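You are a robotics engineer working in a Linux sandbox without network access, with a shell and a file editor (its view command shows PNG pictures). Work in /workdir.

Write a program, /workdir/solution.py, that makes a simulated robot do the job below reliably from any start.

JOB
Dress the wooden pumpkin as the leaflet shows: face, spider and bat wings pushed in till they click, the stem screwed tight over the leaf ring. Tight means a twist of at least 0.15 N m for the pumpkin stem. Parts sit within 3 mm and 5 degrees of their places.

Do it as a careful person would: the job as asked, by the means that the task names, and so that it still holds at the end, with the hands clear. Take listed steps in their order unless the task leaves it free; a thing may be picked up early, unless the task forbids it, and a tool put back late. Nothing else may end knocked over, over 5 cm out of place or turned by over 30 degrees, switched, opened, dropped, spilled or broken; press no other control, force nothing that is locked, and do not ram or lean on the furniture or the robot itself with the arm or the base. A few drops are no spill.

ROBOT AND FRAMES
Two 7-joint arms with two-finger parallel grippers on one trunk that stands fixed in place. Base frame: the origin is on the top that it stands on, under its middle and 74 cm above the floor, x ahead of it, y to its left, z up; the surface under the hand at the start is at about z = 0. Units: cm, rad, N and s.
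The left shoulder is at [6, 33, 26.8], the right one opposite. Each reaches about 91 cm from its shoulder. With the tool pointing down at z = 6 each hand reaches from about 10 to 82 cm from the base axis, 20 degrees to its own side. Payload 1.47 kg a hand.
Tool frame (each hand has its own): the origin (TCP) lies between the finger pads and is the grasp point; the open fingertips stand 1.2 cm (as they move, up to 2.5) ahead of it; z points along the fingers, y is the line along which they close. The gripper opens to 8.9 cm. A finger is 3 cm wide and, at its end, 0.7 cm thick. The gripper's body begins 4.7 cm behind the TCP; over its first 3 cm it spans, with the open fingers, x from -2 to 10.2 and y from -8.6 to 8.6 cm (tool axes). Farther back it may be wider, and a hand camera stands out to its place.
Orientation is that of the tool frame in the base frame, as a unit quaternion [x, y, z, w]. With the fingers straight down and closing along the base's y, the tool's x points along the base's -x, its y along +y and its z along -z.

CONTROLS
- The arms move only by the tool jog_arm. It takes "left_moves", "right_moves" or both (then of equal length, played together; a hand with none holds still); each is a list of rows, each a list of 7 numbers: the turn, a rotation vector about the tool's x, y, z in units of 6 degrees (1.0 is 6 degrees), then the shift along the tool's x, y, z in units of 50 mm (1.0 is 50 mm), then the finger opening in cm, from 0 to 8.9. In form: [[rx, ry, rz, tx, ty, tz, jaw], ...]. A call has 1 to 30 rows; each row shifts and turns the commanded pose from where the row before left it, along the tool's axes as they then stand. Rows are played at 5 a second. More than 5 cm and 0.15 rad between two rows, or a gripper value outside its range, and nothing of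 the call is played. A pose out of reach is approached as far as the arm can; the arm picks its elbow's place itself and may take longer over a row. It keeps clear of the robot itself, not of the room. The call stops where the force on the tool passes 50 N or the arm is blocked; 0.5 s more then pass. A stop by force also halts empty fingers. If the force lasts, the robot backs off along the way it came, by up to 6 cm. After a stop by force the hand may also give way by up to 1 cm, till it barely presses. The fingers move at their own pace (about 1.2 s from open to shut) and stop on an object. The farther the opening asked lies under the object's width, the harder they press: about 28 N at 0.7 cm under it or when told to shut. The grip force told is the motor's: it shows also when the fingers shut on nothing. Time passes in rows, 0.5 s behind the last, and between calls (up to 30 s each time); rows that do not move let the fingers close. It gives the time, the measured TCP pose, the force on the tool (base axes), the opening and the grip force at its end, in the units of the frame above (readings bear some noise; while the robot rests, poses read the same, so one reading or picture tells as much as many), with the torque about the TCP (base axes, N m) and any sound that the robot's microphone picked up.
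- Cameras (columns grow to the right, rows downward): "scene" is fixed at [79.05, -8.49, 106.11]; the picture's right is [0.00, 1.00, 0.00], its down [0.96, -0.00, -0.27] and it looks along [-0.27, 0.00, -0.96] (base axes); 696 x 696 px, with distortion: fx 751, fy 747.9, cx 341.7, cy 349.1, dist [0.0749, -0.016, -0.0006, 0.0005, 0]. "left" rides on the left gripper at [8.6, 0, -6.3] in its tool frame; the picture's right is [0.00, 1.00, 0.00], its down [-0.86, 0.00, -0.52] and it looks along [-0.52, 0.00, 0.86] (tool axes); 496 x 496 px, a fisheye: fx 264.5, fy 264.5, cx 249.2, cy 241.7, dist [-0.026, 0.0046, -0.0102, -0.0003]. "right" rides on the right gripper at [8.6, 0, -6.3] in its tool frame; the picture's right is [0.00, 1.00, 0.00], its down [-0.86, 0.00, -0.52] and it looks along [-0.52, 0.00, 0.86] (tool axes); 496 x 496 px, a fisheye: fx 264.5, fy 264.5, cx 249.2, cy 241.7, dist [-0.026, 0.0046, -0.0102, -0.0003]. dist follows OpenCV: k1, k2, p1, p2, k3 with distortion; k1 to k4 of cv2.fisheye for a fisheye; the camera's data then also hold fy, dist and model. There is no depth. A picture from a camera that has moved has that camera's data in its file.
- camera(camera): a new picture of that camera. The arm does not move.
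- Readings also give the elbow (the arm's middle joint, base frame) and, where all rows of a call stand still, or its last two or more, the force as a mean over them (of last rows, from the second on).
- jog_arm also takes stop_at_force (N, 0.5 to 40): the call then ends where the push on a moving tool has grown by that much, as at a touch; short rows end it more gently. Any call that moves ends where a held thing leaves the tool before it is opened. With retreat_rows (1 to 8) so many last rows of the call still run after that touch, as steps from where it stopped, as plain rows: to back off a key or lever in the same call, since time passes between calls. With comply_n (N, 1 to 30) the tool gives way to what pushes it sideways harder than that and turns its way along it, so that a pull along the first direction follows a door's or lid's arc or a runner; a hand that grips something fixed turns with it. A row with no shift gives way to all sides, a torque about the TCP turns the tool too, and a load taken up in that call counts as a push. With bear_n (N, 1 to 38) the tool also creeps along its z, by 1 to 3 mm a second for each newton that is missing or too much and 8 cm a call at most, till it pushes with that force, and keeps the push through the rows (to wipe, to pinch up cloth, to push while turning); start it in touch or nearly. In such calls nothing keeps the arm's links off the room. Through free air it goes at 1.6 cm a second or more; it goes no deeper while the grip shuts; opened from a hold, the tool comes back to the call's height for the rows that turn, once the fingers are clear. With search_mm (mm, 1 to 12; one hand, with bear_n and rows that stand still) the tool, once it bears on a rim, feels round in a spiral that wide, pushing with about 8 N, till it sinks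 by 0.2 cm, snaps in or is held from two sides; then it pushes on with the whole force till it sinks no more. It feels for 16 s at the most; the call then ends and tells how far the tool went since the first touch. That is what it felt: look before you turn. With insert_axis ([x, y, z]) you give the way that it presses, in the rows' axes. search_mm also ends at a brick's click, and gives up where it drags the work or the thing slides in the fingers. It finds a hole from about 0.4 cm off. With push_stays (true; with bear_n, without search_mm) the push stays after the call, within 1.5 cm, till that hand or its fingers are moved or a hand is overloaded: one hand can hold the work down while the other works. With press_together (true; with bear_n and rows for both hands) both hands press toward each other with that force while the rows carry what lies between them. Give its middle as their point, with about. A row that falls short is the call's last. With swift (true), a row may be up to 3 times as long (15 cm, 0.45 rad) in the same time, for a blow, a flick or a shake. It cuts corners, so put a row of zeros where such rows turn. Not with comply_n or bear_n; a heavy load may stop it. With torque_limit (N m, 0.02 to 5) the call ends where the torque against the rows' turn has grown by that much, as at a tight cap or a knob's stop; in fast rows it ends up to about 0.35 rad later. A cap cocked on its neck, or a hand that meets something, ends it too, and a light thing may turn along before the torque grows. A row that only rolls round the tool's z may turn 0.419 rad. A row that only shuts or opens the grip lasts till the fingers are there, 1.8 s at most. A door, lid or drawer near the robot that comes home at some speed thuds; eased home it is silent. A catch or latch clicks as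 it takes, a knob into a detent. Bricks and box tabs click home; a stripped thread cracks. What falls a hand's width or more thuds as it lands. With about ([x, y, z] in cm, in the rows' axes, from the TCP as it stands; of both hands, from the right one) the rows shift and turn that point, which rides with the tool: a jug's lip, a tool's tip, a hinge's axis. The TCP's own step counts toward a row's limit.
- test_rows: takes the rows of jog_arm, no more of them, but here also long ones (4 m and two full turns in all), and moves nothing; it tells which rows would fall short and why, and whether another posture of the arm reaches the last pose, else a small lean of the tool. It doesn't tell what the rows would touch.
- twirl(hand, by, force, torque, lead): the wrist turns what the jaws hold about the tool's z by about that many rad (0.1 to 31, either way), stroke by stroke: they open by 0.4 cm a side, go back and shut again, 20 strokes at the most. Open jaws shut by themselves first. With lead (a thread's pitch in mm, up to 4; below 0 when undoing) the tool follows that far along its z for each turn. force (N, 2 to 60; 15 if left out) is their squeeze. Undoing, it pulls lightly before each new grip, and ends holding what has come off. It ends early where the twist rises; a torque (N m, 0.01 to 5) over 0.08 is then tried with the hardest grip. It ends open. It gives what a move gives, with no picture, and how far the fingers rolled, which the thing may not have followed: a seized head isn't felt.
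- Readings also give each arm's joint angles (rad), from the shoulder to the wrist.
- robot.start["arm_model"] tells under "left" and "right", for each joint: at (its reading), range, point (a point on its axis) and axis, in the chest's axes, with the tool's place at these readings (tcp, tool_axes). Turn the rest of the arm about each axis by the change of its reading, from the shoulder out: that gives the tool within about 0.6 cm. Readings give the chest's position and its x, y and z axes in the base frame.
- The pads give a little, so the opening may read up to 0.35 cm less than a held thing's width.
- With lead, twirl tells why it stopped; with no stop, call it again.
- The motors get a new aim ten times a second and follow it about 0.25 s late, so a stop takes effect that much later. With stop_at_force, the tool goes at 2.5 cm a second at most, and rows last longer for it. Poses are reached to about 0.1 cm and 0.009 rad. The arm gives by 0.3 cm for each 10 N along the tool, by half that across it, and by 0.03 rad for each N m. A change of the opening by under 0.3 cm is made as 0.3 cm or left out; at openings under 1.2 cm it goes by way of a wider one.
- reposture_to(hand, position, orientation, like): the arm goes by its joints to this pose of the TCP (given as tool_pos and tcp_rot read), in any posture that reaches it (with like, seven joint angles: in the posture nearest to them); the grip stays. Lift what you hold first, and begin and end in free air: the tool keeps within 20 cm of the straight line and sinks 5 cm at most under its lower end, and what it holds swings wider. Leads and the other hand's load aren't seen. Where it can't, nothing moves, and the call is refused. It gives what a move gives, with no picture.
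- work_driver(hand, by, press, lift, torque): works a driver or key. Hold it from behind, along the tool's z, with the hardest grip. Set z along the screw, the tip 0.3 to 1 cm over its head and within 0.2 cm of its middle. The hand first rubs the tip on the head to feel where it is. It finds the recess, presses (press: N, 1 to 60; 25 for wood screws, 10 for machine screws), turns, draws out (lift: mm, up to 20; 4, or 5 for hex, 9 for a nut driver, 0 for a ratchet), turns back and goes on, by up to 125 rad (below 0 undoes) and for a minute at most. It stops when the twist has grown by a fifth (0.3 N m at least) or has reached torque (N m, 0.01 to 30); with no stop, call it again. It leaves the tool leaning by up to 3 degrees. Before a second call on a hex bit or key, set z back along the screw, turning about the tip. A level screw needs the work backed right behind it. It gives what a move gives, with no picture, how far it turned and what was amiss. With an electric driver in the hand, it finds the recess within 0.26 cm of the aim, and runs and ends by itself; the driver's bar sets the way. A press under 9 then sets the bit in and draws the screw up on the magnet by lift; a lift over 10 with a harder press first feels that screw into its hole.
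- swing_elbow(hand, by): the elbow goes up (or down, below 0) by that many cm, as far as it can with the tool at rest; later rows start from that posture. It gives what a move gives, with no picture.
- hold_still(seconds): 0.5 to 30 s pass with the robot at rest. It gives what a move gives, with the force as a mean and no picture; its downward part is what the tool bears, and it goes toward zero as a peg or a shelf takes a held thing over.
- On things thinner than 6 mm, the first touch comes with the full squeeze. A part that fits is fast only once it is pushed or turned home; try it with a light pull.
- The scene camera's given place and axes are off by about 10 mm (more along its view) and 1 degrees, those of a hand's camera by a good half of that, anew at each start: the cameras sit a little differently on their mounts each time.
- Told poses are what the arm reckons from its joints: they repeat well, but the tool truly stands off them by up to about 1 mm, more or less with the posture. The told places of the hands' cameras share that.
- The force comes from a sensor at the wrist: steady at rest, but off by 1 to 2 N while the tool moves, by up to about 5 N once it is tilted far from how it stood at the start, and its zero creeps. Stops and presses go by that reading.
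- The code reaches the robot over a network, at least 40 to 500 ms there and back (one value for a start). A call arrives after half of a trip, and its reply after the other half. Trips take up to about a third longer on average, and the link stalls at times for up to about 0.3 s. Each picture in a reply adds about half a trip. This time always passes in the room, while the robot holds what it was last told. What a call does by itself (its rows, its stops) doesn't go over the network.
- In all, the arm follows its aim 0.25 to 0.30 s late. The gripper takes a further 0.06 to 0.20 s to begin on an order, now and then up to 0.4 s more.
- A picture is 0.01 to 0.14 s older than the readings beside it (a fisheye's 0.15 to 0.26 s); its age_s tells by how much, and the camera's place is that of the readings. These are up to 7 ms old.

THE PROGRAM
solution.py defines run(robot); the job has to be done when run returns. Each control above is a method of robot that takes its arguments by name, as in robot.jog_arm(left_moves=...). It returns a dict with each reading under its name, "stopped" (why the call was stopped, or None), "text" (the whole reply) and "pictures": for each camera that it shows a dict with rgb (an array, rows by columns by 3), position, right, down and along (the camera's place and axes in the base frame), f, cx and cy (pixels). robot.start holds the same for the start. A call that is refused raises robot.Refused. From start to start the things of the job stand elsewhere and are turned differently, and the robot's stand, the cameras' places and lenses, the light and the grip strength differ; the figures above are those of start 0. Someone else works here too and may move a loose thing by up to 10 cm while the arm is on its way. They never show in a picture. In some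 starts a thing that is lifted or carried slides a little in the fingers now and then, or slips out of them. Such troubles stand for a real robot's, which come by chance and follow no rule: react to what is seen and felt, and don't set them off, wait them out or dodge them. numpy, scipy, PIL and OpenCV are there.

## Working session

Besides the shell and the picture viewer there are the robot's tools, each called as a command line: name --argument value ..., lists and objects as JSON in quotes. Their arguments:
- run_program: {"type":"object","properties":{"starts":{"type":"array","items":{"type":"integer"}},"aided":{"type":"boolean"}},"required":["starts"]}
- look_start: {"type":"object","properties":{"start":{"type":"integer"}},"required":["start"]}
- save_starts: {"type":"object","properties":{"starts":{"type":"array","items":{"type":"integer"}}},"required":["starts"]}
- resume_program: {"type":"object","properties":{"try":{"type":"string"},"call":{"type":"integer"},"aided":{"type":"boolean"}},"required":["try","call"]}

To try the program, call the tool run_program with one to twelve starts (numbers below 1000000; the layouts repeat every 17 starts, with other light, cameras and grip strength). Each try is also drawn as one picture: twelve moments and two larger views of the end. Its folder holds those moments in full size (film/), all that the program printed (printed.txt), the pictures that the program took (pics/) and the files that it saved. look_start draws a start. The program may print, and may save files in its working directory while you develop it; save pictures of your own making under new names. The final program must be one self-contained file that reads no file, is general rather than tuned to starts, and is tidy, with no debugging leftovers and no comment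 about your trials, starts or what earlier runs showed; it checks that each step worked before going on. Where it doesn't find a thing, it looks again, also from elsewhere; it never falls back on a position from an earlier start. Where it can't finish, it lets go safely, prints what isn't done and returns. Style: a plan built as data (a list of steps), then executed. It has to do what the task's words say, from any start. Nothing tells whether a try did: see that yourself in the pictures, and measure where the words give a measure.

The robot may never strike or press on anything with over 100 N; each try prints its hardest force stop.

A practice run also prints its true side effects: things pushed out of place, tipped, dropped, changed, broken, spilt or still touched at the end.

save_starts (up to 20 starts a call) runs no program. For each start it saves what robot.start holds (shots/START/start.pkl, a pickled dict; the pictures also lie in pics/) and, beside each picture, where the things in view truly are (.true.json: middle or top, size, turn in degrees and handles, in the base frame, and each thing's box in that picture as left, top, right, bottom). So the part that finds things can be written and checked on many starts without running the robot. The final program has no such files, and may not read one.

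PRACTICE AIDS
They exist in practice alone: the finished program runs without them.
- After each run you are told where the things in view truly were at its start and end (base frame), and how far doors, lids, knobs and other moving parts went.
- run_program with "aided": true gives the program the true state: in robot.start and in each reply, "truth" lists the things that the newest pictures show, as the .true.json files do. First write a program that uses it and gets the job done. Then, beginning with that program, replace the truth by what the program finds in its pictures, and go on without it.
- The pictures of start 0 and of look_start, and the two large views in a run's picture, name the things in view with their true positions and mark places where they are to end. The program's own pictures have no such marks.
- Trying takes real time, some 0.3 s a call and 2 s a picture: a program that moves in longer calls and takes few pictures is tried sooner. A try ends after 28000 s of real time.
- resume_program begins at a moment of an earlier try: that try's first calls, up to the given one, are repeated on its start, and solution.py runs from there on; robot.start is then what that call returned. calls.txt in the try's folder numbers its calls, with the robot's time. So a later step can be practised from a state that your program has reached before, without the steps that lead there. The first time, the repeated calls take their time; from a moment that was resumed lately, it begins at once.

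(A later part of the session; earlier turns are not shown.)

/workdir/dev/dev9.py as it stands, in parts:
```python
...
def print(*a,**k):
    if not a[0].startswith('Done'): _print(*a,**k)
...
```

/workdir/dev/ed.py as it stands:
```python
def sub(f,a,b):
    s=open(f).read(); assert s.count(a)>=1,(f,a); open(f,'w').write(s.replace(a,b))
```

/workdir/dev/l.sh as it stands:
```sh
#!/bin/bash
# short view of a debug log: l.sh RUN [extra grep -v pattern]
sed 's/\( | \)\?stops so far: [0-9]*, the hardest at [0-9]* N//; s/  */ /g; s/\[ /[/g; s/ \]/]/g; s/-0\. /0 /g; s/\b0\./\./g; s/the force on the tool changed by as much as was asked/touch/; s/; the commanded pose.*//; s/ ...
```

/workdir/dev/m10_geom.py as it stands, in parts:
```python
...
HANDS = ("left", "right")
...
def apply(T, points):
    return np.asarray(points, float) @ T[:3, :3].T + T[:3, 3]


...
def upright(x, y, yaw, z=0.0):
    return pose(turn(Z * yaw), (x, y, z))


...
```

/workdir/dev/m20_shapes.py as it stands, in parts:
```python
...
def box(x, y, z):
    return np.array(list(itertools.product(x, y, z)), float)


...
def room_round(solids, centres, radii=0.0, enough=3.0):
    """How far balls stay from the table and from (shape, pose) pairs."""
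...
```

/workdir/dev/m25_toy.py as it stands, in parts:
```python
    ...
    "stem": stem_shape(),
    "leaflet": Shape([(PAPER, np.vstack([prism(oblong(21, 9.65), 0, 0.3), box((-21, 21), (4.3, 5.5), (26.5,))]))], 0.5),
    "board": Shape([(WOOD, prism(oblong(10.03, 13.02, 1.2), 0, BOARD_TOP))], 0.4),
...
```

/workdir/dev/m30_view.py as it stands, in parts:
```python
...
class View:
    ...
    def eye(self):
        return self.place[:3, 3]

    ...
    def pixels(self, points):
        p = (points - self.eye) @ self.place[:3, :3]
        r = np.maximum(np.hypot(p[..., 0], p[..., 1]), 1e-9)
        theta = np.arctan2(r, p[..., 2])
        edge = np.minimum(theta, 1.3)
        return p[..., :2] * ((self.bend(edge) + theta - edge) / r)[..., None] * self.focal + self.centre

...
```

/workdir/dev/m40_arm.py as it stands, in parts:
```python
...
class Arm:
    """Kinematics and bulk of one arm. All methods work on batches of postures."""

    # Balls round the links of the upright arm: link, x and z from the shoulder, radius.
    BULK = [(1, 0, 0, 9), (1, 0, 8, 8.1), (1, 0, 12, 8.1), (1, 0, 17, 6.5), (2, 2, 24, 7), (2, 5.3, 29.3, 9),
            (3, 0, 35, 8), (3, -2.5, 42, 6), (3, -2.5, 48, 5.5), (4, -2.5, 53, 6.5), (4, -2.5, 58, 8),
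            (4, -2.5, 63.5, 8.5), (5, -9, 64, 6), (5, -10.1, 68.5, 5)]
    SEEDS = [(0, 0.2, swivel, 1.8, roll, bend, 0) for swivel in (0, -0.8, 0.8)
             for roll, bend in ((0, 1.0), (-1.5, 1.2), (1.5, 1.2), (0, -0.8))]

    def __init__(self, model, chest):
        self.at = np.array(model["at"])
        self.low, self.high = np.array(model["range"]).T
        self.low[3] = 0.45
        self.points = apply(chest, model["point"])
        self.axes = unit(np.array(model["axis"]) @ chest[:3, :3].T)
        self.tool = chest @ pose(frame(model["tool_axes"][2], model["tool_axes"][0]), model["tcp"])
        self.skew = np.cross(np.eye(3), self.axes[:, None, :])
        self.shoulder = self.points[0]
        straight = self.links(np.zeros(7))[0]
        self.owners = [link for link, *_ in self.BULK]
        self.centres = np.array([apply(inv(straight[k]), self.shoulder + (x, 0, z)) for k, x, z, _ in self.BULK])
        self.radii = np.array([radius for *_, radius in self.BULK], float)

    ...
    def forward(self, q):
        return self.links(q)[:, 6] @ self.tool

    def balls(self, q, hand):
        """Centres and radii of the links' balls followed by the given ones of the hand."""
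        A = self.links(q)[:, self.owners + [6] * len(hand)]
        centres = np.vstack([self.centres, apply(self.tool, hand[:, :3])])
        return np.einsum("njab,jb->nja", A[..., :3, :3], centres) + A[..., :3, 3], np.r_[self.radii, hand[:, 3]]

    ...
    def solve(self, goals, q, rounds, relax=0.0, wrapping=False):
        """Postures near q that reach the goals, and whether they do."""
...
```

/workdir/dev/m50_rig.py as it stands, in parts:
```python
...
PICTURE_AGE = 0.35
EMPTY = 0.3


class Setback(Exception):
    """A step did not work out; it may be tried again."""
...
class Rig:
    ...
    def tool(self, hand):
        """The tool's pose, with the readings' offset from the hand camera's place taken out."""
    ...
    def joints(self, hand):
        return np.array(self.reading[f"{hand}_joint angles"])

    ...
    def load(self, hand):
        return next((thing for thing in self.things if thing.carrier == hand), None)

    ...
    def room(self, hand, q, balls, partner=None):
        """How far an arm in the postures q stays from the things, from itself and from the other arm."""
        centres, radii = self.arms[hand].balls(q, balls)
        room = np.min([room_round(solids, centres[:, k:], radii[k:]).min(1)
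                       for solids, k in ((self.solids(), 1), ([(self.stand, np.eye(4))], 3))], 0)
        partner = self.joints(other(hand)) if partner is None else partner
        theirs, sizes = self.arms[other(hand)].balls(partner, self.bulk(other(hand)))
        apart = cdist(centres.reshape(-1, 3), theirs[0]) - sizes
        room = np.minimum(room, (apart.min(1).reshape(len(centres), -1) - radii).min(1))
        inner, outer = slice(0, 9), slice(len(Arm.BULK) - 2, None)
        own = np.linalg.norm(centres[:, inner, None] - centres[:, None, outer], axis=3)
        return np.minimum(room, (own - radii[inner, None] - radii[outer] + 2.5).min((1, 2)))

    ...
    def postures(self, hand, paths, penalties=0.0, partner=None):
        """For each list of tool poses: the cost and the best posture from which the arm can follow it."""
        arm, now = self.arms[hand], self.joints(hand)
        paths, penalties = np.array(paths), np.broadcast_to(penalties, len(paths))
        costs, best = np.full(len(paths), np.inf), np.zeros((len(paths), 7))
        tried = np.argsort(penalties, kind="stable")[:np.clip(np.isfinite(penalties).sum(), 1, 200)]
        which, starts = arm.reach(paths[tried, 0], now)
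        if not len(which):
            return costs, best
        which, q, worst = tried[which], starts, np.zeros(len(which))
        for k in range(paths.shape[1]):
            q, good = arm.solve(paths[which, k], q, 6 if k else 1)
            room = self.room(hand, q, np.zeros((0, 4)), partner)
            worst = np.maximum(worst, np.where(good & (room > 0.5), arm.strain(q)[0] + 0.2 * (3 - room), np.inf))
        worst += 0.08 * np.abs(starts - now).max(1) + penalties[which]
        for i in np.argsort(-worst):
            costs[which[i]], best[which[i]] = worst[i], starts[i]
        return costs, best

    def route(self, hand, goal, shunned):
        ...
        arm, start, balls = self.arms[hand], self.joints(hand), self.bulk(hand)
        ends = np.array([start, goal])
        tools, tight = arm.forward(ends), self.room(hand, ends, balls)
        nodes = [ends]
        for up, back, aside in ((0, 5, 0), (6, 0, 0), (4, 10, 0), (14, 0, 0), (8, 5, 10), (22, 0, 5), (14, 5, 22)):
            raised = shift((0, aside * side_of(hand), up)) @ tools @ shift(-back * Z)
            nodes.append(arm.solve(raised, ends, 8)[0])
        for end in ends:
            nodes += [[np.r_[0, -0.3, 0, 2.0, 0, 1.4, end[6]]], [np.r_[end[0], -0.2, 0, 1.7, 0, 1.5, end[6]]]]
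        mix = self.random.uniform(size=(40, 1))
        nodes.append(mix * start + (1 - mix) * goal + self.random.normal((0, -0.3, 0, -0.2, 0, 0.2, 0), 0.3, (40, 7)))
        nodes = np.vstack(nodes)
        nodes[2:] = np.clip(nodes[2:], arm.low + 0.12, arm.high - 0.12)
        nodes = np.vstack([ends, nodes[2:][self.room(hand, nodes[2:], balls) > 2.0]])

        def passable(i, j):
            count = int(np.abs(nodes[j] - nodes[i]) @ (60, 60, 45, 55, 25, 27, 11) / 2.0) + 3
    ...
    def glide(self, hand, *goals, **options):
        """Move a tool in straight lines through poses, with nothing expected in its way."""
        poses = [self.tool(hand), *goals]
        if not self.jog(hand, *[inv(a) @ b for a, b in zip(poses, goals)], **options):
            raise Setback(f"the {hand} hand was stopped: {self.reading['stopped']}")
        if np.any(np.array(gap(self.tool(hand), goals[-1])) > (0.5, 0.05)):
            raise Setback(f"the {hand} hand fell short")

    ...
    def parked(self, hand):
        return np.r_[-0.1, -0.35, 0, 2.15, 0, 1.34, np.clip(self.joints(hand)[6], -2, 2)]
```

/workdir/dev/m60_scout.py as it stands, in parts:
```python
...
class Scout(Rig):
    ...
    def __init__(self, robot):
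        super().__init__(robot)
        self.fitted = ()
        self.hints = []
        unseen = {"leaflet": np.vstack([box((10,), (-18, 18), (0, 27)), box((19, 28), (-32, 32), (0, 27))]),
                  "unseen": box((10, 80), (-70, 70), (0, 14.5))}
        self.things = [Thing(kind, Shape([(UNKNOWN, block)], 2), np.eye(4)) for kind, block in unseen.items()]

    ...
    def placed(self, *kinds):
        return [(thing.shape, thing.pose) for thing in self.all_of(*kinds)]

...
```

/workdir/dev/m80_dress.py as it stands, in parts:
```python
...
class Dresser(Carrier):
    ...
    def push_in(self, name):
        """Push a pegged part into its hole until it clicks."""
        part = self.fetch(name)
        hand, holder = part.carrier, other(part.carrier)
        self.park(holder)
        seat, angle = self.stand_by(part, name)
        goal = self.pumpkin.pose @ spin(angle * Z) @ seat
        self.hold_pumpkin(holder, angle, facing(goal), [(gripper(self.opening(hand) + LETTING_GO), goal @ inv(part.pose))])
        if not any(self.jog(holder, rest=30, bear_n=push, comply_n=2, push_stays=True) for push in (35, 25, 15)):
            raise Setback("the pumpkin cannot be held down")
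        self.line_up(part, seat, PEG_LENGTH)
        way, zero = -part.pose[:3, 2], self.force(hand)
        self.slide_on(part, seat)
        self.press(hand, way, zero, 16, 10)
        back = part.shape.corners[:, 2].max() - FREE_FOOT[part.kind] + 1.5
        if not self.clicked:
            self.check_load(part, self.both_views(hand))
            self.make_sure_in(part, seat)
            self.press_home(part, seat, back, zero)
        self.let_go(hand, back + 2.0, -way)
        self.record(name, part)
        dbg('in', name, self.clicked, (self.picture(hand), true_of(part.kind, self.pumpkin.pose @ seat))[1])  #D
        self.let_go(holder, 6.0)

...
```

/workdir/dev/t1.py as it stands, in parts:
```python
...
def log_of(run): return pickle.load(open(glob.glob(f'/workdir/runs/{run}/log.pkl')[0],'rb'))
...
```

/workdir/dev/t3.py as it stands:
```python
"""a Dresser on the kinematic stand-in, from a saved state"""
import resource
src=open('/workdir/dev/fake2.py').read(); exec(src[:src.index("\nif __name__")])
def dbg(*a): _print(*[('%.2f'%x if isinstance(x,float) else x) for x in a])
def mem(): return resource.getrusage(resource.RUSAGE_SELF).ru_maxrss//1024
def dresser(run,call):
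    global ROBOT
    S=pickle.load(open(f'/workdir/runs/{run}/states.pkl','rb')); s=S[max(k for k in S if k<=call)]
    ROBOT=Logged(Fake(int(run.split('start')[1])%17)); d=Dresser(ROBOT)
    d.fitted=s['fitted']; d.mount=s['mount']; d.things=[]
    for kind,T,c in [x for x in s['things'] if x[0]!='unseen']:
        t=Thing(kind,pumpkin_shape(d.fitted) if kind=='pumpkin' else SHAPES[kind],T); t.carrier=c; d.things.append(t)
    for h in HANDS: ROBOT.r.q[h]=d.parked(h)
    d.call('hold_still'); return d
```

View /tmp/a.png

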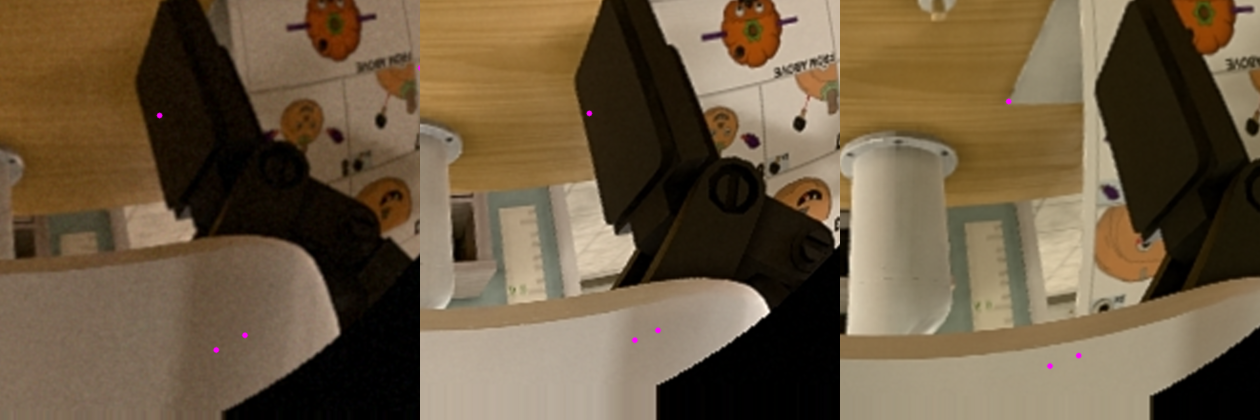

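```bash
cd /workdir/dev; cat > a59.py <<'E'
from t2 import *
M=pickle.load(open('mounts.pkl','rb')); V=load('024_start20',{h:M[20,h] for h in HANDS}); T=upright(22.6,3.9,np.radians(85))
v=V[0]; im=cv2.resize(v.rgb,None,fx=3,fy=3,interpolation=cv2.INTER_CUBIC)
P=np.vstack([box((-21,21),(4.3,7,9.65),(26.5,)),box((-21,21),(-9.65,9.65),(0,))])
for p in P: cv2.circle(im,tuple((v.pixels(apply(T,p))*3+1).astype(int)),4,(255,0,255),-1)
a=cv2.getRectSubPix(im,(600,600),tuple(map(float,v.pixels(apply(T,(-21,7,26)))*3)))
p=log_of('024_start20')[0][2]['pictures']['scene']; im=p['rgb'].copy()
for q in apply(T,P):
    d=q-np.array(p['position']); u=np.array([d@p['right'],d@p['down']])/(d@p['along']); u*=1+p['dist'][0]*(u@u); cv2.circle(im,(int(p['cx']+p['f']*u[0]),int(p['cy']+p['fy']*u[1])),3,(255,0,255),-1)
cv2.imwrite('/tmp/a.png',np.hstack([a,im[:600,96:]])[...,::-1])
E
python a59.py; grep -n "def find_leaflet" -A22 m35_find.py
```

```text
46:def find_leaflet(views):
47-    return find_bulky("leaflet", [upright(20, 0, np.pi / 2)], views, ())
48-
49-
50-def find_bin(views, covers):
51-    places = spots(views, [TEAL], TABLE + 6 * Z, 6.0, covers, 0.005)
52-    places = places[places[:, 0] < 62][:6]
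53-    return find_bulky("bin", [upright(*place[:2], yaw) for place in places for yaw in (0, np.pi / 2)], views, covers)
54-
55-
56-def find_boards(views, covers):
57-    """The poses of the boards on which the parts are kept."""
58-    edges, voters = 0.0, 1.0
59-    for colours, seen in charts(views, TABLE + 2.1 * Z, covers):
60-        along, across = np.gradient(np.log(colours + 0.1).mean(2))
61-        edges += seen * (along + 1j * across) ** 2 / (along ** 2 + across ** 2 + 0.05 ** 2)
62-        voters += seen
63-    shape = SHAPES["board top"]
64-    points, along = (a[np.abs(shape.edges[1][:, 2]) < 0.5] @ (1, 1j, 0) for a in shape.edges[:2])
65-    reach = int(shape.radius / CELL) + 2
66-    yaws, agreement = np.radians(np.arange(0, 180, 2)), []
67-    for spun in np.exp(1j * yaws):
68-        rim = np.zeros((2 * reach + 1, 2 * reach + 1), complex)
```

View /tmp/a.png

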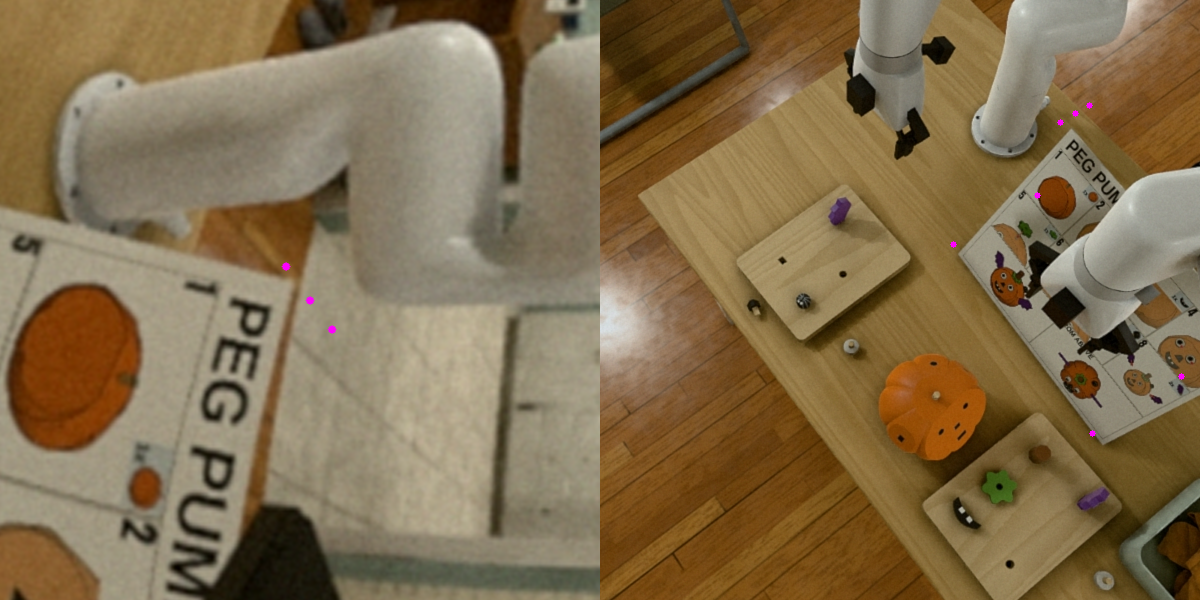

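```bash
cd /workdir/dev; python - <<'E'
from ed import sub
import re
sub('m25_toy.py','box((-21, 21), (4.3, 5.5), (26.5,))','box((-21, 21), (4.8, 5.8), (26.5,))')
s=open('m40_arm.py').read()
a=s.index('    # Balls round the links'); b=s.index('    SEEDS')
s=s[:a]+'''    # Balls round the links of the upright arm: link, x, y and z from the shoulder, radius.
    BULK = [(0, 0, 0, 0, 6), (1, 0, 7.3, 0, 6), (1, 0, 7.3, 5.5, 6.3), (1, 0, 2.5, 6, 6.3), (1, 0, 7.3, 11, 6.6),
            (1, 0, 2, 10.5, 6.8), (1, 0, 0, 17, 5.5), (2, 2, 0, 23.5, 6), (2, 5.3, 1.5, 29.3, 6.7),
            (3, 5.3, -6.5, 29.3, 6.5), (3, -1, -6, 36.5, 6.3), (3, -2.5, 0, 37, 6), (3, -2.5, 0, 42, 5.5),
            (3, -2.5, 0, 48, 5.5), (4, -2.5, 0, 53, 6.5), (4, -2.5, -1, 58, 7.5), (4, -2.5, -1, 63.5, 8),
            (5, -9.3, 0, 63.5, 6.3), (5, -10.1, 0, 68.5, 5)]
'''+s[b:]
open('m40_arm.py','w').write(s)
sub('m40_arm.py','self.shoulder + (x, 0, z)) for k, x, z, _ in self.BULK]','self.shoulder + place) for k, *place, _ in self.BULK]')
sub('m50_rig.py','([(self.stand, np.eye(4))], 3))','([(self.stand, np.eye(4))], 6))')
sub('m50_rig.py','slice(0, 9), slice','slice(0, 14), slice')
sub('m50_rig.py','radii[outer] + 2.5)','radii[outer] + 2.0)')
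E
cat > a56.py <<'E'
exec(open('t3.py').read())
for run,ns in (('022_start24',(602,604,607,611)),('022_start23',(68,82,100,108,131,169,226,239)),('022_start30',(551,402,83)),('022_start26',(570,))):
    d=dresser(run,max(ns[0],200)); L=pickle.load(open(f'/workdir/runs/{run}/log.pkl','rb')); n=0
    for name,k,r,t in L:
        if name not in('start','refused'): n+=1
        if 'right_joint angles' in r: last=r
        if n in ns:
            for h in HANDS:
                c,rad=d.arms[h].balls(np.array(last[h+'_joint angles']),np.zeros((0,4)))
                room=room_round(d.placed('leaflet'),c[0,1:],rad[1:])
                if room.min()<3: _print(run,n,h,last[h+'_joint angles'][:4],room[:7])
    del L
d=dresser('022_start28',300); a=d.arms['right']
for j1 in (-.4,-.25,-.1,.1,.3,.5):
    q=d.parked('right'); T=a.forward(q); q[0]=j1; q[2]=-.1-j1; q=a.solve(T,q[None],10)[0][0]
    c,rad=a.balls(q,np.zeros((0,4))); _print(q,room_round(d.placed('leaflet'),c[0,1:],rad[1:])[:5])
E
python a56.py; sed -n '/^\[31[0-9]\]/p' ../runs/022_start28/dbg.txt | cut -c1-150
```

```text
022_start24 602 right [-0.281, 0.663, -0.014, 1.632] [3.   1.91 3.   2.79 3.   3.   3.  ]
022_start24 604 right [-0.065, 1.428, 0.199, 0.386] [ 3.    0.11  1.76 -3.73  0.62  3.    3.  ]
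022_start24 607 right [-0.091, 1.26, 0.255, 0.723] [ 3.    0.27  2.5  -2.28  1.12  3.    3.  ]
022_start24 611 right [-0.087, 1.187, 0.251, 0.883] [ 3.    0.48  2.81 -1.79  1.58  3.    3.  ]
022_start23 68 right [-0.152, 0.827, 0.024, 1.312] [3.   0.31 0.71 1.08 0.55 3.   3.  ]
022_start23 82 right [-0.098, 0.935, 0.052, 1.192] [ 3.   -0.01  0.14  0.16 -0.33  3.    3.  ]
022_start23 100 right [-0.047, 0.909, 0.063, 1.302] [ 3.    0.39  0.38  0.39 -0.11  3.    3.  ]
022_start23 108 right [-0.079, 0.927, 0.059, 1.237] [ 3.    0.13  0.22  0.23 -0.26  3.    3.  ]
022_start23 131 right [-0.105, 0.967, 0.051, 1.115] [ 3.   -0.22 -0.06 -0.13 -0.5   3.    3.  ]
022_start23 169 right [-0.208, 1.011, 0.176, 1.019] [ 2.96 -0.94 -0.08 -0.54 -0.1   3.    3.  ]
022_start23 226 right [-0.262, 0.963, 0.171, 1.101] [ 2.57 -0.93  0.26 -0.1   0.5   3.    3.  ]
022_start23 239 right [-0.147, 1.037, 0.124, 1.07] [ 3.   -0.8  -0.32 -0.78 -0.65  3.    3.  ]
022_start30 83 right [0.037, 0.576, 0.084, 1.887] [2.61 1.11 1.16 2.82 2.2  3.   3.  ]
022_start30 402 right [0.3, 0.552, 0.323, 1.541] [3.   2.66 1.85 3.   2.35 3.   3.  ]
022_start30 551 right [0.227, 0.565, 0.424, 1.52] [3.   2.19 1.61 3.   2.26 3.   3.  ]
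[-0.39 -0.36  0.25  2.15  0.09  1.34 -2.08] [-2.23  1.12  3.    3.    3.  ]
[-0.25 -0.35  0.12  2.15  0.04  1.34 -2.04] [-1.67  1.88  3.    3.    3.  ]
[-0.1  -0.35  0.    2.15  0.    1.34 -2.  ] [-0.61  2.65  3.    3.    3.  ]
[ 0.1  -0.36 -0.16  2.15 -0.06  1.34 -1.95] [0.8 3.  3.  3.  3. ]
[ 0.29 -0.37 -0.32  2.15 -0.12  1.35 -1.89] [2.15 3.   3.   3.   3.  ]
[ 0.47 -0.4  -0.47  2.15 -0.18  1.36 -1.83] [3. 3. 3. 3. 3.]
[311] follow 0.81 239.56 [-0.01  0.04  0.01  1.98 -0.43  0.89]
[313] grasp left 2.66 2.69
[315] load eye 0.42 220.74 27 [ 0.03  0.03 -5.7 ] ERR [0.01 0.05 0.1 ] tilt 74/71 yaw 172/103
[315] meeting 0.97 [ 47. -14.  15.] [0. 1. 0.] [ 0.   -0.41 -0.91]
[319]    <reposture_to> the right upper arm leant on something, up to 12 N
```

```bash
cd /workdir/dev; python - <<'E'
from ed import sub
sub('m60_scout.py','np.vstack([box((10,), (-18, 18), (0, 27)), box((19, 28), (-32, 32), (0, 27))])','np.vstack([box((11,), (-23, 23), (0, 27)), box((15, 28), (-30, 30), (0, 27))])')
sub('m50_rig.py','np.r_[-0.1, -0.35, 0, 2.15, 0, 1.34, np.clip','np.r_[PARKED, np.clip')
sub('m50_rig.py','[[np.r_[0, -0.3, 0, 2.0, 0, 1.4, end[6]]], [np.r_[end[0], -0.2, 0, 1.7, 0, 1.5, end[6]]]]','[[np.r_[PARKED, end[6]]], [np.r_[end[0], -0.2, end[2], 1.7, 0, 1.5, end[6]]]]')
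sub('m50_rig.py','EMPTY = 0.3\n','EMPTY = 0.3\nPARKED = (0.45, -0.39, -0.45, 2.15, -0.17, 1.36)\nBARE = np.zeros((0, 4))\n')
sub('m50_rig.py','self.room(hand, q, np.zeros((0, 4)), partner)','self.room(hand, q, BARE, partner)')
sub('m50_rig.py','''        poses = [self.tool(hand), *goals]
''','''        poses = np.array([self.tool(hand), *goals])
        room = self.room(hand, self.arms[hand].solve(poses, np.tile(self.joints(hand), (len(poses), 1)), 8)[0], BARE)
        if room.min() < min(room[0] - 0.2, 0.0):
            raise Setback(f"the {hand} arm has no room to go on")
''')
sub('m80_dress.py','(35, 25, 15)','(30, 22, 15)')
E
W=150 ./l.sh 022_start28 'follow\|eased\|pull' | sed -n '/===== 1/,/===== 2/p'
```

```text
[131] ===== 1 push_in mouth t 223 real 577
[137] identify mouth mouth 3.27/.69 0 mouth .63/.53 179 mouth .00/.26 63 mouth .00/.25 89 mouth .00/.26 90
[137] ways mouth 4 -.2 0 99.0 29 6.6
[137] pick left .91 .85 fit True pass False 5.58 6.98 [. -.26 -.97] lean 15 ERR [.01 .07 .08] tilt 0/0 yaw 88/87
[144] grasp left 5.58 5.60
[146] load mouth .59 322.60 1 [-.03 -.01 4.66] ERR [.03 .14 .1] tilt 6/0 yaw 88/88
[146] meeting .88 [47. -14. 15.] [. .92 -.39] [.18 -.38 -.91]
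[152] load mouth .65 423.59 1 [-.06 .06 -6.45] ERR [-.15 .16 .05] tilt 24/23 yaw 90/90
[155] load mouth .68 401.39 1 [-.02 .01 -.56] ERR [-.17 .14 .06] tilt 24/24 yaw 90/90
[157] grasp right .68 1.22
[157] SETBACK the right hand missed the mouth attempt push_in fetch hand_over
[162] load mouth .69 323.93 1 [.01 .03 6.22] ERR [-.05 .14 .02] tilt 23/24 yaw 90/91
[162] meeting .72 [47. -14. 15.] [. .92 -.39] [.19 -.39 -.9]
[167] load mouth .67 424.56 1 [-.02 .02 -4.57] ERR [-.1 .09 -.01] tilt 23/23 yaw 90/90
[170] load mouth .73 393.01 1 [.01 -.01 -1.97] ERR [-.14 .09 .01] tilt 24/23 yaw 90/90
[172] grasp right .68 1.25
[172] SETBACK the right hand missed the mouth attempt push_in fetch hand_over
[177] load mouth .64 309.28 1 [.01 .03 4.63] ERR [-.1 .07 .03] tilt 23/24 yaw 91/91
[183] pumpkin .69 439.52 3 [-.04 .17 .37] ERR [-.11 -.14 -.08] yaw 160.1/160
[185] grasp right 1.00 .96
[188] load mouth .56 471.26 1 [-.07 .05 -.36] ERR [-.05 0 .09] tilt 59/64 yaw 159/160
[188] pumpkin .65 433.36 3 [.12 -.17 -2.41] ERR [-.06 -.12 -.07] yaw 157.7/158
[191] load mouth .58 543.78 1 [-.03 .04 1.12] ERR [-.06 -.09 -.01] tilt 57/63 yaw 158/158
[191] pumpkin .65 816.35 3 [.02 -.05 -.05] ERR [-.06 -.09 -.08] yaw 157.7/158
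[194] load mouth .51 513.78 1 [-.03 . -.47] ERR [-.06 -.11 .06] tilt 58/64 yaw 158/158
[194] pumpkin .69 1285.94 3 [-.01 -.02 -.01] ERR [-.06 -.08 -.09] yaw 157.7/158
[196] <jog_arm> stopped in row 8 (left hand): touch
[196] slide 1.35 [-.6 -.1 -1.]
[197] <jog_arm> the left tool went since the first touch: [-.32, -.45, -.2] | stopped in row 10 (left hand): sank
[197] searched [.04 .02 .82 -.54 .44 -.15] [.46 4.53 3.83]
[198] SETBACK the mouth does not go in attempt push_in slide_on make_sure_in
[228] survey leaflet [19. -3.] bin [29. 54.] pumpkin [48. 3.] board [47. -22.] board [46. 30.] mouth [52. 34.] eye [62. 36.] eye [35. -7.] spider [32.
[233] identify mouth mouth 4.51/.80 61 mouth 3.77/.72 64 mouth 3.60/.71 65 mouth .97/.49 62 mouth .37/.40 89
[233] ways mouth 3 .6 0 99.0 16 6.8
[233] pick left 1.12 .62 fit True pass False 5.58 6.98 [. 0 -1.] lean 61 ERR [-.08 .17 .08] tilt 61/60 yaw -177/-177
[241] grasp left 5.58 5.60
[243] load mouth .82 374.93 1 [-.01 .02 .48] ERR [-.01 .28 .04] tilt 60/60 yaw -177/-177
[248] pumpkin .73 633.09 3 [-.08 .13 .15] ERR [-.06 -.13 -.29] yaw 160.1/160
[250] grasp right 1.00 .96
[253] load mouth .77 521.43 1 [-.09 .07 .49] ERR [.05 .23 -.05] tilt 58/58 yaw 160/160
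[253] pumpkin .69 627.42 3 [-.14 -.24 2.59] ERR [-.04 .05 -.09] yaw 162.6/163
[256] load mouth .86 552.35 1 [-.07 .05 -.24] ERR [.06 .19 -.16] tilt 58/57 yaw 162/162
[256] pumpkin .70 1320.00 3 [-.01 . .02] ERR [-.03 .04 -.11] yaw 162.7/163
[259] load mouth .75 552.52 1 [-.04 .04 -.3] ERR [.05 .16 -.18] tilt 58/58 yaw 163/163
[259] pumpkin .70 2017.29 3 [. -.01 -.] ERR [-.03 .05 -.12] yaw 162.7/163
[261] <jog_arm> stopped in row 8 (left hand): touch
[261] slide 1.34 [.9 -.2 -2.]
[262] <jog_arm> the left tool went since the first touch: [.14, -.07, -.02] | stopped in row 10 (left hand): sank
[262] searched [-.16 -.11 .07 .46 -.56 .02] [.45 6.2 2.14]
[270] <jog_arm> heard: snap
[279] in mouth True ERR [-.12 .2 -.04] tilt 58/58 yaw 163/162
[281] ===== 2 push_in left eye t 492 real 1095
```

```bash
cd /workdir/dev; cat m30_view.py
```

```text
# ---------------------------------------------------------------- pictures

MOUNT = pose(frame([-0.5172, 0.0, 0.8559], Y), (8.6, 0.0, -6.3))


def ramp(value, zero, one):
    return np.clip((value - zero) / (one - zero), 0.0, 1.0)


def likeness(material, colour):
    """How well colours (scaled so that the table's green is 1) match a material, from 0 to 1."""
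    red, green, blue = np.moveaxis(colour + 0.04, -1, 0)
    warm, cold = np.log(red / green), np.log(blue / green)
    tan = (warm - cold) * np.minimum(green, 1.2)
    if material == DARK:
        black = ramp(red - blue, 0.42, 0.26) * ramp(green, 0.5, 0.35) * ramp(warm - cold, 2.15, 1.75)
        grey = ramp(tan, 0.34, 0.22) * ramp(green, 1.1, 0.7)
        return np.maximum(black, grey) * ramp(cold, 0.4, 0.2) * ramp(green - red, 0.12, 0.05)
    if material in (WHITE, PAPER):
        return ramp(tan, 0.66, 0.44) * ramp(green, 0.35, 0.55) * ramp(np.abs(warm - 0.12), 0.3, 0.2)
    if material in (PEG, WOOD):
        return ramp(cold - warm, -0.25, -0.5) * ramp(red - blue, 0.08, 0.2) * ramp(np.abs(warm - 0.28), 0.33, 0.2)
    if material == ORANGE:
        return ramp(warm, 0.38, 0.55) * ramp(cold, 0.0, -0.3) * ramp(red, 0.3, 0.5)
    if material == HOLE:
        return np.maximum(ramp(warm, 0.45, 0.25), ramp(red, 0.55, 0.35))
    if material == PURPLE:
        return ramp(cold, -0.1, 0.25) * ramp(warm, 0.1, 0.25)
    if material == GREEN:
        return ramp(warm, 0.1, -0.15) * ramp(cold, -0.2, -0.45)
    if material == TEAL:
        return ramp(tan, 0.6, 0.4) * ramp(np.abs(warm + 0.03), 0.22, 0.14) * ramp(green, 0.2, 0.3)
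    if material == BROWN:
        return ramp(warm - 0.25 * green, 0.22, 0.36) * ramp(cold, -0.2, -0.5) * ramp(red, 1.35, 1.1)
    return np.ones_like(red)


class View:
    """One picture of a hand's fisheye camera, with the lens and the place that it was taken from."""

    def __init__(self, picture, mount):
        self.rgb = np.asarray(picture["rgb"])
        self.focal = np.array([picture["f"], picture.get("fy", picture["f"])])
        self.centre = np.array([picture["cx"], picture["cy"]])
        self.dist = picture["dist"]
        self.tool = pose(frame(picture["along"], picture["right"]), picture["position"]) @ inv(MOUNT)
        self.place = self.tool @ mount
        self.covers = []
        self.slack = (0.03, 0.03, 0.3)  # how far things may seem displaced, across and along the line of sight

    @property
    def eye(self):
        return self.place[:3, 3]

    def showing(self, shape, slack):
        """The same picture, with a held shape no longer counted as being in the way."""
        view = copy.copy(self)
        view.covers = [cover for cover in self.covers if cover[0] is not shape]
        view.slack = (slack, slack, 0.4)
        return view

    def bend(self, theta):
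        t2, k = theta * theta, self.dist
        return theta * (1 + t2 * (k[0] + t2 * (k[1] + t2 * (k[2] + t2 * k[3]))))

    def pixels(self, points):
        p = (points - self.eye) @ self.place[:3, :3]
        r = np.maximum(np.hypot(p[..., 0], p[..., 1]), 1e-9)
        theta = np.arctan2(r, p[..., 2])
        edge = np.minimum(theta, 1.3)
        return p[..., :2] * ((self.bend(edge) + theta - edge) / r)[..., None] * self.focal + self.centre

    def local_rays(self, pixels):
        flat = (pixels - self.centre) / self.focal
        r = np.maximum(np.linalg.norm(flat, axis=-1, keepdims=True), 1e-9)
        table = np.linspace(0, 1.3, 600)
        theta = np.interp(r, self.bend(table), table)
        return np.concatenate([flat / r * np.sin(theta), np.cos(theta)], -1)

    def frames(self, pixels, border=4):
        inside = ((pixels > border) & (pixels < np.array(self.rgb.shape[1::-1]) - 1 - border)).all(-1)
        return inside & (np.linalg.norm(pixels - self.centre, axis=-1) < self.focal[0] - border)

    def shows(self, points, covers=()):
        """Which points lie in the picture with nothing in front of them."""
        seen = self.frames(self.pixels(points))
        to = points[seen] - self.eye
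        depth = first_hit([*self.covers, *covers], self.eye, unit(to))[0]
        seen[seen] = depth > np.linalg.norm(to, axis=1) - 0.3
        return seen

    def colours(self):
        """The picture with the light's strength and cast taken out, going by the table's wood."""
        image = cv2.GaussianBlur(self.rgb.astype(np.float32), (0, 0), 0.6)
        pixels = self.pixels(box(np.arange(25, 70, 1.5), np.arange(-55, 55, 1.5), [0]))
        pixels = pixels[self.frames(pixels)].astype(int)
        dots = np.vstack([image[pixels[:, 1], pixels[:, 0]], image[::24, ::24].reshape(-1, 3)]) + 1
        warm, cold = np.log(dots[:, 0] / dots[:, 1]), np.log(dots[:, 2] / dots[:, 1])
        wooden = (np.abs(warm - 0.27) < 0.2) & (cold < -0.25) & (cold > -1.2) & (dots[:, 1] > 40)
        if wooden.sum() < 20:
            return image / 110
        cast = np.clip(np.median((warm + 0.35 * cold)[wooden]) - 0.085, -0.12, 0.12)
        tint = np.clip(0.6 * (np.median((cold - warm)[wooden]) + 1.5 * cast + 0.85), -0.18, 0.08)
        return image / (np.median(dots[wooden, 1]) * np.exp([cast, 0, tint - cast / 2])).astype(np.float32)

    def colour_at(self, pixels):
        flat = pixels.reshape(-1, pixels.shape[-2], 2).astype(np.float32)
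        found = cv2.remap(self.colours, flat, None, cv2.INTER_LINEAR, borderMode=cv2.BORDER_REPLICATE)
        return found.reshape(*pixels.shape[:-1], 3)


def first_hit(solids, eye, rays):
    """Depth and material of what each ray meets first among (shape, pose) pairs."""
    depth, material = np.full(len(rays), np.inf), np.full(len(rays), AIR)
    for shape, T in solids:
        d, m = shape.cast((eye - T[:3, 3]) @ T[:3, :3], rays @ T[:3, :3])
        material = np.where(d < depth, m, material)
        depth = np.minimum(d, depth)
    return depth, material


# ---------------------------------------------------------------- fitting outlines

Outline = collections.namedtuple("Outline", "points outward inner outer weight")
Fit = collections.namedtuple("Fit", "support length pose")


def outline(shape, T, view, covers=(), skip=()):
    """The visible borders between materials of a placed shape, in the shape's own axes."""
    points, along, n1, n2, inner, length = shape.edges
    eye = apply(inv(T), view.eye)
    to = points - eye
    keep = ((to * n1).sum(1) * (to * n2).sum(1) < 0) & ~np.isin(inner, (UNKNOWN, *skip))
    keep[keep] = view.frames(view.pixels(apply(T, points[keep])), 8)
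    points, inner, depth = points[keep], inner[keep], np.linalg.norm(to[keep], axis=1)
    rays = unit(to[keep])
    across = np.cross(rays, along[keep])
    outward = unit(across) * np.sign((across * (n1 + n2)[keep]).sum(1, keepdims=True))
    weight = length[keep] * np.linalg.norm(across, axis=1) / depth * view.focal[0]
    probes = unit(np.vstack([rays + outward * k / view.focal[0] for k in (0.02, 2.0, -2.0)]))
    own_depth, own = (a.reshape(3, -1) for a in shape.cast(eye, probes))
    far_depth, far = (a.reshape(3, -1) for a in first_hit([*view.covers, *covers], view.eye, probes @ T[:3, :3].T))
    hidden = (own_depth[0] < depth - 0.05) | (far_depth < depth - 0.25).any(0)
    outer = np.where(own[:2] == AIR, far[:2], own[:2])
    keep = ~hidden & (own[2] == inner) & (outer[0] == outer[1]) & (outer[1] != inner) & (outer[1] != UNKNOWN)
    return Outline(points[keep], outward[keep], inner[keep], outer[1][keep], weight[keep])


def find_edges(line, T, view, reach):
    """Seek each border point across its border: normal, pixel found, how far off, and trust."""
    at = view.pixels(apply(T, line.points))
    normal = unit(view.pixels(apply(T, line.points + 0.01 * line.outward)) - at)
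    steps = np.arange(-reach - 3, reach + 3.1, 0.5)
    colour = view.colour_at(at[:, None] + steps[:, None] * normal[:, None])
    inside, outside = np.ones(colour.shape[:2]), np.ones(colour.shape[:2])
    for inner, outer in set(zip(line.inner, line.outer)):
        rows = (line.inner == inner) & (line.outer == outer)
        inside[rows] = likeness(inner, colour[rows])
        if outer not in (AIR, WOOD, PEG):
            outside[rows] = likeness(outer, colour[rows])
        elif inner not in (PEG, WOOD):
            outside[rows] = 1 - inside[rows]
    tone = np.sqrt(colour + 0.25)
    contrast = np.linalg.norm(tone[:, 8:-4] - tone[:, 4:-8], axis=2)
    slope = np.linalg.norm(colour[:, 7:-5] - colour[:, 5:-7], axis=2)
    before, after = (ndimage.uniform_filter1d(a, 3, axis=1) for a in (inside, outside))
    quality = contrast / (contrast + 0.1) * (0.15 + before[:, 2:-10] * after[:, 10:-2]) / 1.15
    peak = (slope[:, 1:-1] >= slope[:, :-2]) & (slope[:, 1:-1] > slope[:, 2:])
    offsets = steps[6:-6]
    best = 1 + (peak * quality[:, 1:-1] * np.exp(-0.7 * (offsets[1:-1] / reach) ** 2)).argmax(1)
    rows = np.arange(len(best))
    a, b, c = (slope[rows, best + k] for k in (-1, 0, 1))
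    off = offsets[best] + 0.5 * np.clip((c - a) / np.maximum(2 * (2 * b - a - c), 1e-9), -0.5, 0.5)
    return normal, at + normal * off[:, None], off, ramp(quality[rows, best], 0.08, 0.4) * peak[rows, best - 1]


def fit_outline(shape, guess, views, spread, axes=None, covers=(), skip=(), reaches=(8, 5, 3, 2), centre=None):
    """Move a shape until its borders lie on the pictures' edges.

    spread holds how far it may shift along and turn about the given axes (the base's by default).
    """
    anchor = pose(axes, apply(guess, shape.middle if centre is None else centre))
    rest = inv(anchor) @ guess
    slacks = np.array([frame(anchor[:3, 3] - view.eye, view.place[:3, 0]) * view.slack for view in views])
    x, T = np.zeros(6 + 3 * len(views)), guess
    support = length = 0.0
    for reach in reaches:
        found = []
        for i, view in enumerate(views):
            placed = shift(slacks[i] @ x[6 + 3 * i:9 + 3 * i]) @ T
            line = outline(shape, placed, view, covers, skip)
            if len(line.points):
                found.append((i, line, *find_edges(line, placed, view, reach)))
        if not found:
            return Fit(0.0, 0.0, guess)

        def misses(x):
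            moved, slips = nudge(anchor, x[:6] * spread) @ rest, (slacks * x[6:].reshape(-1, 1, 3)).sum(2)
            return np.concatenate([((views[i].pixels(apply(moved, line.points) + slips[i]) - pixel) * normal).sum(1)
                                   for i, line, normal, pixel, _, _ in found])

        lengths = np.concatenate([f[1].weight for f in found])
        trust = np.concatenate([f[5] for f in found])
        start, miss = x, misses(x)
        J = np.column_stack([(misses(x + 1e-3 * e) - miss) / 1e-3 for e in np.eye(len(x))])
        for tolerance in np.geomspace(reach, max(0.7, reach / 4), 5):
            weight = lengths * trust / (1 + ((miss + J @ (x - start)) / tolerance) ** 2) ** 2
            information = J.T @ (J * weight[:, None]) + np.eye(len(x))
            x = start - np.linalg.solve(information, J.T @ (weight * miss) + start)
        T = nudge(anchor, x[:6] * spread) @ rest
        length = lengths.sum()
        support = (lengths * trust * np.exp(-0.5 * ((miss + J @ (x - start)) / 0.9) ** 2)).sum() / length
    return Fit(support, length, T)


# ---------------------------------------------------------------- matching areas


class Patch:
    """Rays of one picture round a place, with what each material would gain by lying there."""

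    def __init__(self, view, centre, radius, covers=(), count=26):
        distance = np.linalg.norm(centre - view.eye)
        grid = np.linspace(-1, 1, count) * np.arcsin(min(radius / distance, 0.95))
        angles = box(grid, grid, [0])
        angles = angles[np.linalg.norm(angles, axis=1) <= grid[-1]]
        rays = turn(angles)[:, :, 2] @ frame(centre - view.eye, view.place[:3, 0]).T
        pixels = view.pixels(view.eye + rays)
        inside = view.frames(pixels)
        colour = view.colour_at(pixels)[inside]
        self.eye, self.rays = view.eye, rays[inside]
        self.cell = ((grid[1] - grid[0]) * distance) ** 2
        self.limit = first_hit([*view.covers, *covers], self.eye, self.rays)[0]
        self.gains = np.array([2 * likeness(material, colour) - 1 for material in range(UNKNOWN + 1)])
        self.gains[PEG] = (np.minimum(self.gains[PEG], -self.gains[DARK]) - 1) / 2
        self.gains[[PAPER, TEAL]] += 0.4
        self.gains[[AIR, UNKNOWN]] = 0

    def match(self, shape, T):
        """The area on which a placed shape's colours agree with the picture, less that on which they don't."""
        depth, material = first_hit([(shape, T)], self.eye, self.rays)
        return self.cell * self.gains[material, np.arange(len(depth))][depth < self.limit].sum()

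    def area(self, shape, T):
        depth, material = first_hit([(shape, T)], self.eye, self.rays)
        return self.cell * ((depth < self.limit) & (material != PEG) & (material != UNKNOWN)).sum()


def seek(shape, guess, patches, stride, swing, halvings=3):
    """Slide a shape over its level, and turn it, until it matches the patches best: the match and the pose."""
    def rated(T):
        return sum(patch.match(shape, T) for patch in patches), T

    best = rated(guess)
    for size in 0.5 ** np.arange(halvings):
        for _ in range(12):
            pivot = shift(apply(best[1], shape.middle))
            moves = np.r_[np.eye(3), -np.eye(3)] * (stride, stride, swing) * size
            tried = max((rated(pivot @ upright(*move) @ inv(pivot) @ best[1]) for move in moves if move.any()), key=first)
            if tried[0] <= best[0]:
                break
            best = tried
    return best


# ---------------------------------------------------------------- the cameras' true places


def landmarks(view):
    grey = cv2.GaussianBlur(cv2.cvtColor(view.rgb, cv2.COLOR_RGB2GRAY), (0, 0), 0.6)
    finder = cv2.SIFT_create(1500, contrastThreshold=0.015, enable_precise_upscale=True)
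    points, marks = finder.detectAndCompute(cv2.createCLAHE(2.0, (4, 4)).apply(grey), None)
    pixels = np.array([point.pt for point in points])
    keep = view.frames(pixels)
    return view.local_rays(pixels[keep]), unit(np.sqrt(marks[keep]))


def calibrate(views, fingers):
    """Where a camera sits on its hand, going by landmarks seen from several poses and then by the fingers."""
    pairs = []
    for (i, (a, these)), (j, (b, those)) in itertools.combinations(enumerate(map(landmarks, views)), 2):
        unlike = 1 - these @ those.T
        partner, (least, second) = unlike.argmin(1), np.sort(unlike, 1)[:, :2].T
        good = (unlike.argmin(0)[partner] == np.arange(len(a))) & (least < 0.6 * second)
        good &= np.linalg.norm(a - b[partner], axis=1) > 0.03
        pairs.append((i, j, a[good], b[partner][good]))
    scale = np.repeat([[0.5, 0.01]] + [[0.03, 0.001]] * len(views), 3, axis=1)

    def misses(x):
        mount, *slips = x.reshape(-1, 6) * scale
        places = [nudge(view.tool, slip) @ nudge(MOUNT, mount) for view, slip in zip(views, slips)]
        found = []
        for i, j, a, b in pairs:
            base = unit(places[j][:3, 3] - places[i][:3, 3])
            a, b = a @ places[i][:3, :3].T, b @ places[j][:3, :3].T
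            found.append((np.cross(base, a) * b).sum(1) / np.sqrt(2.001 - (a @ base) ** 2 - (b @ base) ** 2))
        return np.concatenate(found) / 0.0015

    x = np.zeros(scale.size)
    for tolerance in (30, 15, 8, 4, 2, 2, 2):
        miss = misses(x)
        J = np.column_stack([(misses(x + 1e-4 * e) - miss) / 1e-4 for e in np.eye(len(x))])
        weight = 1 / (1 + (miss / tolerance) ** 2) ** 2
        x -= np.linalg.solve(J.T @ (J * weight[:, None]) + np.eye(len(x)), J.T @ (weight * miss) + x)
    mount = nudge(MOUNT, x[:6] * scale[0])
    own = [copy.copy(view) for view in views]
    for view in own:
        view.place, view.covers, view.slack = mount, [], (0.003,) * 3
    fit = fit_outline(fingers, np.eye(4), own, (0.15, 0.1, 0.25, 0.001, 0.001, 0.001), reaches=(14, 8, 5, 3, 2))
    return inv(fit.pose) @ mount, fit.support
```

```bash
cd /workdir/dev
cat ../runs/022_start*/dbg.txt | grep '\] load' | python -c "
import sys,re,numpy as np,collections
R=collections.defaultdict(list)
for l in sys.stdin:
    m=re.search(r'load (\w+) ([\d.]+) ([\d.]+) (\d+) .*ERR \[(.*)\] tilt (\d+)/(\d+)',l)
    if m: R[m[1]].append((float(m[2]),int(m[6])-int(m[7])))
for k,r in R.items():
    r=np.array(r); print(k,len(r),'support pct',np.percentile(r[:,0],[0,5,25,50]).round(2),'tilt err pct',np.percentile(np.abs(r[:,1]),[50,75,90,97,100]))
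"; for s in 18 22 23; do grep -B7 'does not go in' ../runs/022_start$s/dbg.txt | grep -v 'hardest press.*N$' | sed 's/  */ /g' | cut -c1-170; done; grep -h 'searched' ../runs/022_start*/dbg.txt | wc -l;  grep -h '] slide' ../runs/022_start*/dbg.txt | awk '{printf "%.1f\n",$3}' | sort -n | uniq -c | tr '\n' ' '; ls ../runs/022_start28/pics | sed -n '60,75p' | tr '\n' ' '
```

```text
nose 84 support pct [0.44 0.47 0.61 0.76] tilt err pct [0. 1. 1. 1. 2.]
mouth 95 support pct [0.43 0.55 0.7  0.82] tilt err pct [1.   1.   1.   5.18 6.  ]
eye 201 support pct [0.13 0.34 0.53 0.67] tilt err pct [0. 1. 1. 2. 5.]
ring 44 support pct [0.51 0.53 0.64 0.68] tilt err pct [1. 1. 1. 1. 1.]
stem 44 support pct [0.38 0.49 0.63 0.7 ] tilt err pct [1.   2.   3.   3.71 4.  ]
spider 107 support pct [0.31 0.45 0.56 0.67] tilt err pct [ 2.    3.    4.    8.82 12.  ]
wing 85 support pct [0.66 0.69 0.77 0.82] tilt err pct [2.   3.   3.6  6.48 8.  ]
[516] pumpkin 0.52 2423.04 7 [-0.01 0. 0.05] ERR [-0.05 0.04 -0.04] yaw 11.9/12
[519] load spider 0.72 330.76 1 [-0.02 0.03 -0.92] ERR [-0.09 0.11 0.02] tilt 37/39 yaw 143/143
[519] pumpkin 0.52 3825.88 7 [-0.02 -0.01 0.01] ERR [-0.06 0.02 -0.04] yaw 11.9/12
[521] <jog_arm> stopped in row 6 (left hand): the force on the tool changed by as much as was asked
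[521] slide 1.54 [-0.7 -0.4 0.2]
[522] <jog_arm> the left tool went since the first touch: [-0.41, 0.13, -0.61] | stopped in row 10 (left hand): it sank and bears again, or is held from two sides; the co
[522] searched [ 0.33 -0.27 0.99 -0.11 0.26 -0.58] [0.1 3.72 5.99]
[523] SETBACK the spider does not go in attempt push_in slide_on make_sure_in
[499] pumpkin 0.70 3701.39 3 [-0.01 -0. 0.02] ERR [ 0.06 -0.13 0.02] yaw -94.0/-94
[502] load wing 0.68 782.65 1 [ 0.11 -0.08 0.07] ERR [ 0.03 -0.03 0.15] tilt 65/73 yaw -4/-3
[502] pumpkin 0.69 5601.21 3 [ 0. 0.01 -0.02] ERR [ 0.06 -0.13 0.02] yaw -94.0/-94
[504] <jog_arm> stopped in row 6 (right hand): the force on the tool changed by as much as was asked
[504] slide 1.53 [-0.4 -0.2 -0.9]
[505] <jog_arm> the right tool went since the first touch: [-0.55, 0.78, -0.39] | stopped in row 10 (right hand): it sank and bears again, or is held from two sides; the 
[505] searched [-0.5 -0.18 0.69 -2.17 -1. -0.88] [-0.98 -6.51 2.5 ]
[506] SETBACK the wing does not go in attempt push_in slide_on make_sure_in
[579] pumpkin 0.61 1489.31 3 [-0.02 -0.01 -0. ] ERR [ 0.05 -0.1 0.03] yaw 80.0/80
[581] <jog_arm> hardest press of base, trunk or arm so far: 58 N | stopped in row 6 (left hand): the force on the tool changed by as much as was asked
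[581] slide 1.51 [-0.4 0.6 1. ]
[582] <jog_arm> the left tool went since the first touch: [0.17, -0.27, -0.43] | hardest press of base, trunk or arm so far: 58 N | stopped in row 9 (left hand): it sank 
[582] searched [-0.03 -0.09 0.95 -0.34 -0.08 0.18] [-4.22 4.15 4.78]
[583] SETBACK the spider does not go in attempt push_in slide_on make_sure_in
54
      1 -0.0       5 0.0      14 0.1      20 0.2       5 0.3       3 0.7       1 1.2       7 1.3      13 1.4      14 1.5       2 1.6       2 1.7       1 1.8 091_right.png 099_left.json 099_left.png 101_right.json 101_right.png 103_left.json 103_left.png 104_right.json 104_right.png 106_left.json 106_left.png 107_right.json 107_right.png 126_left.json 126_left.png 127_right.json 
```

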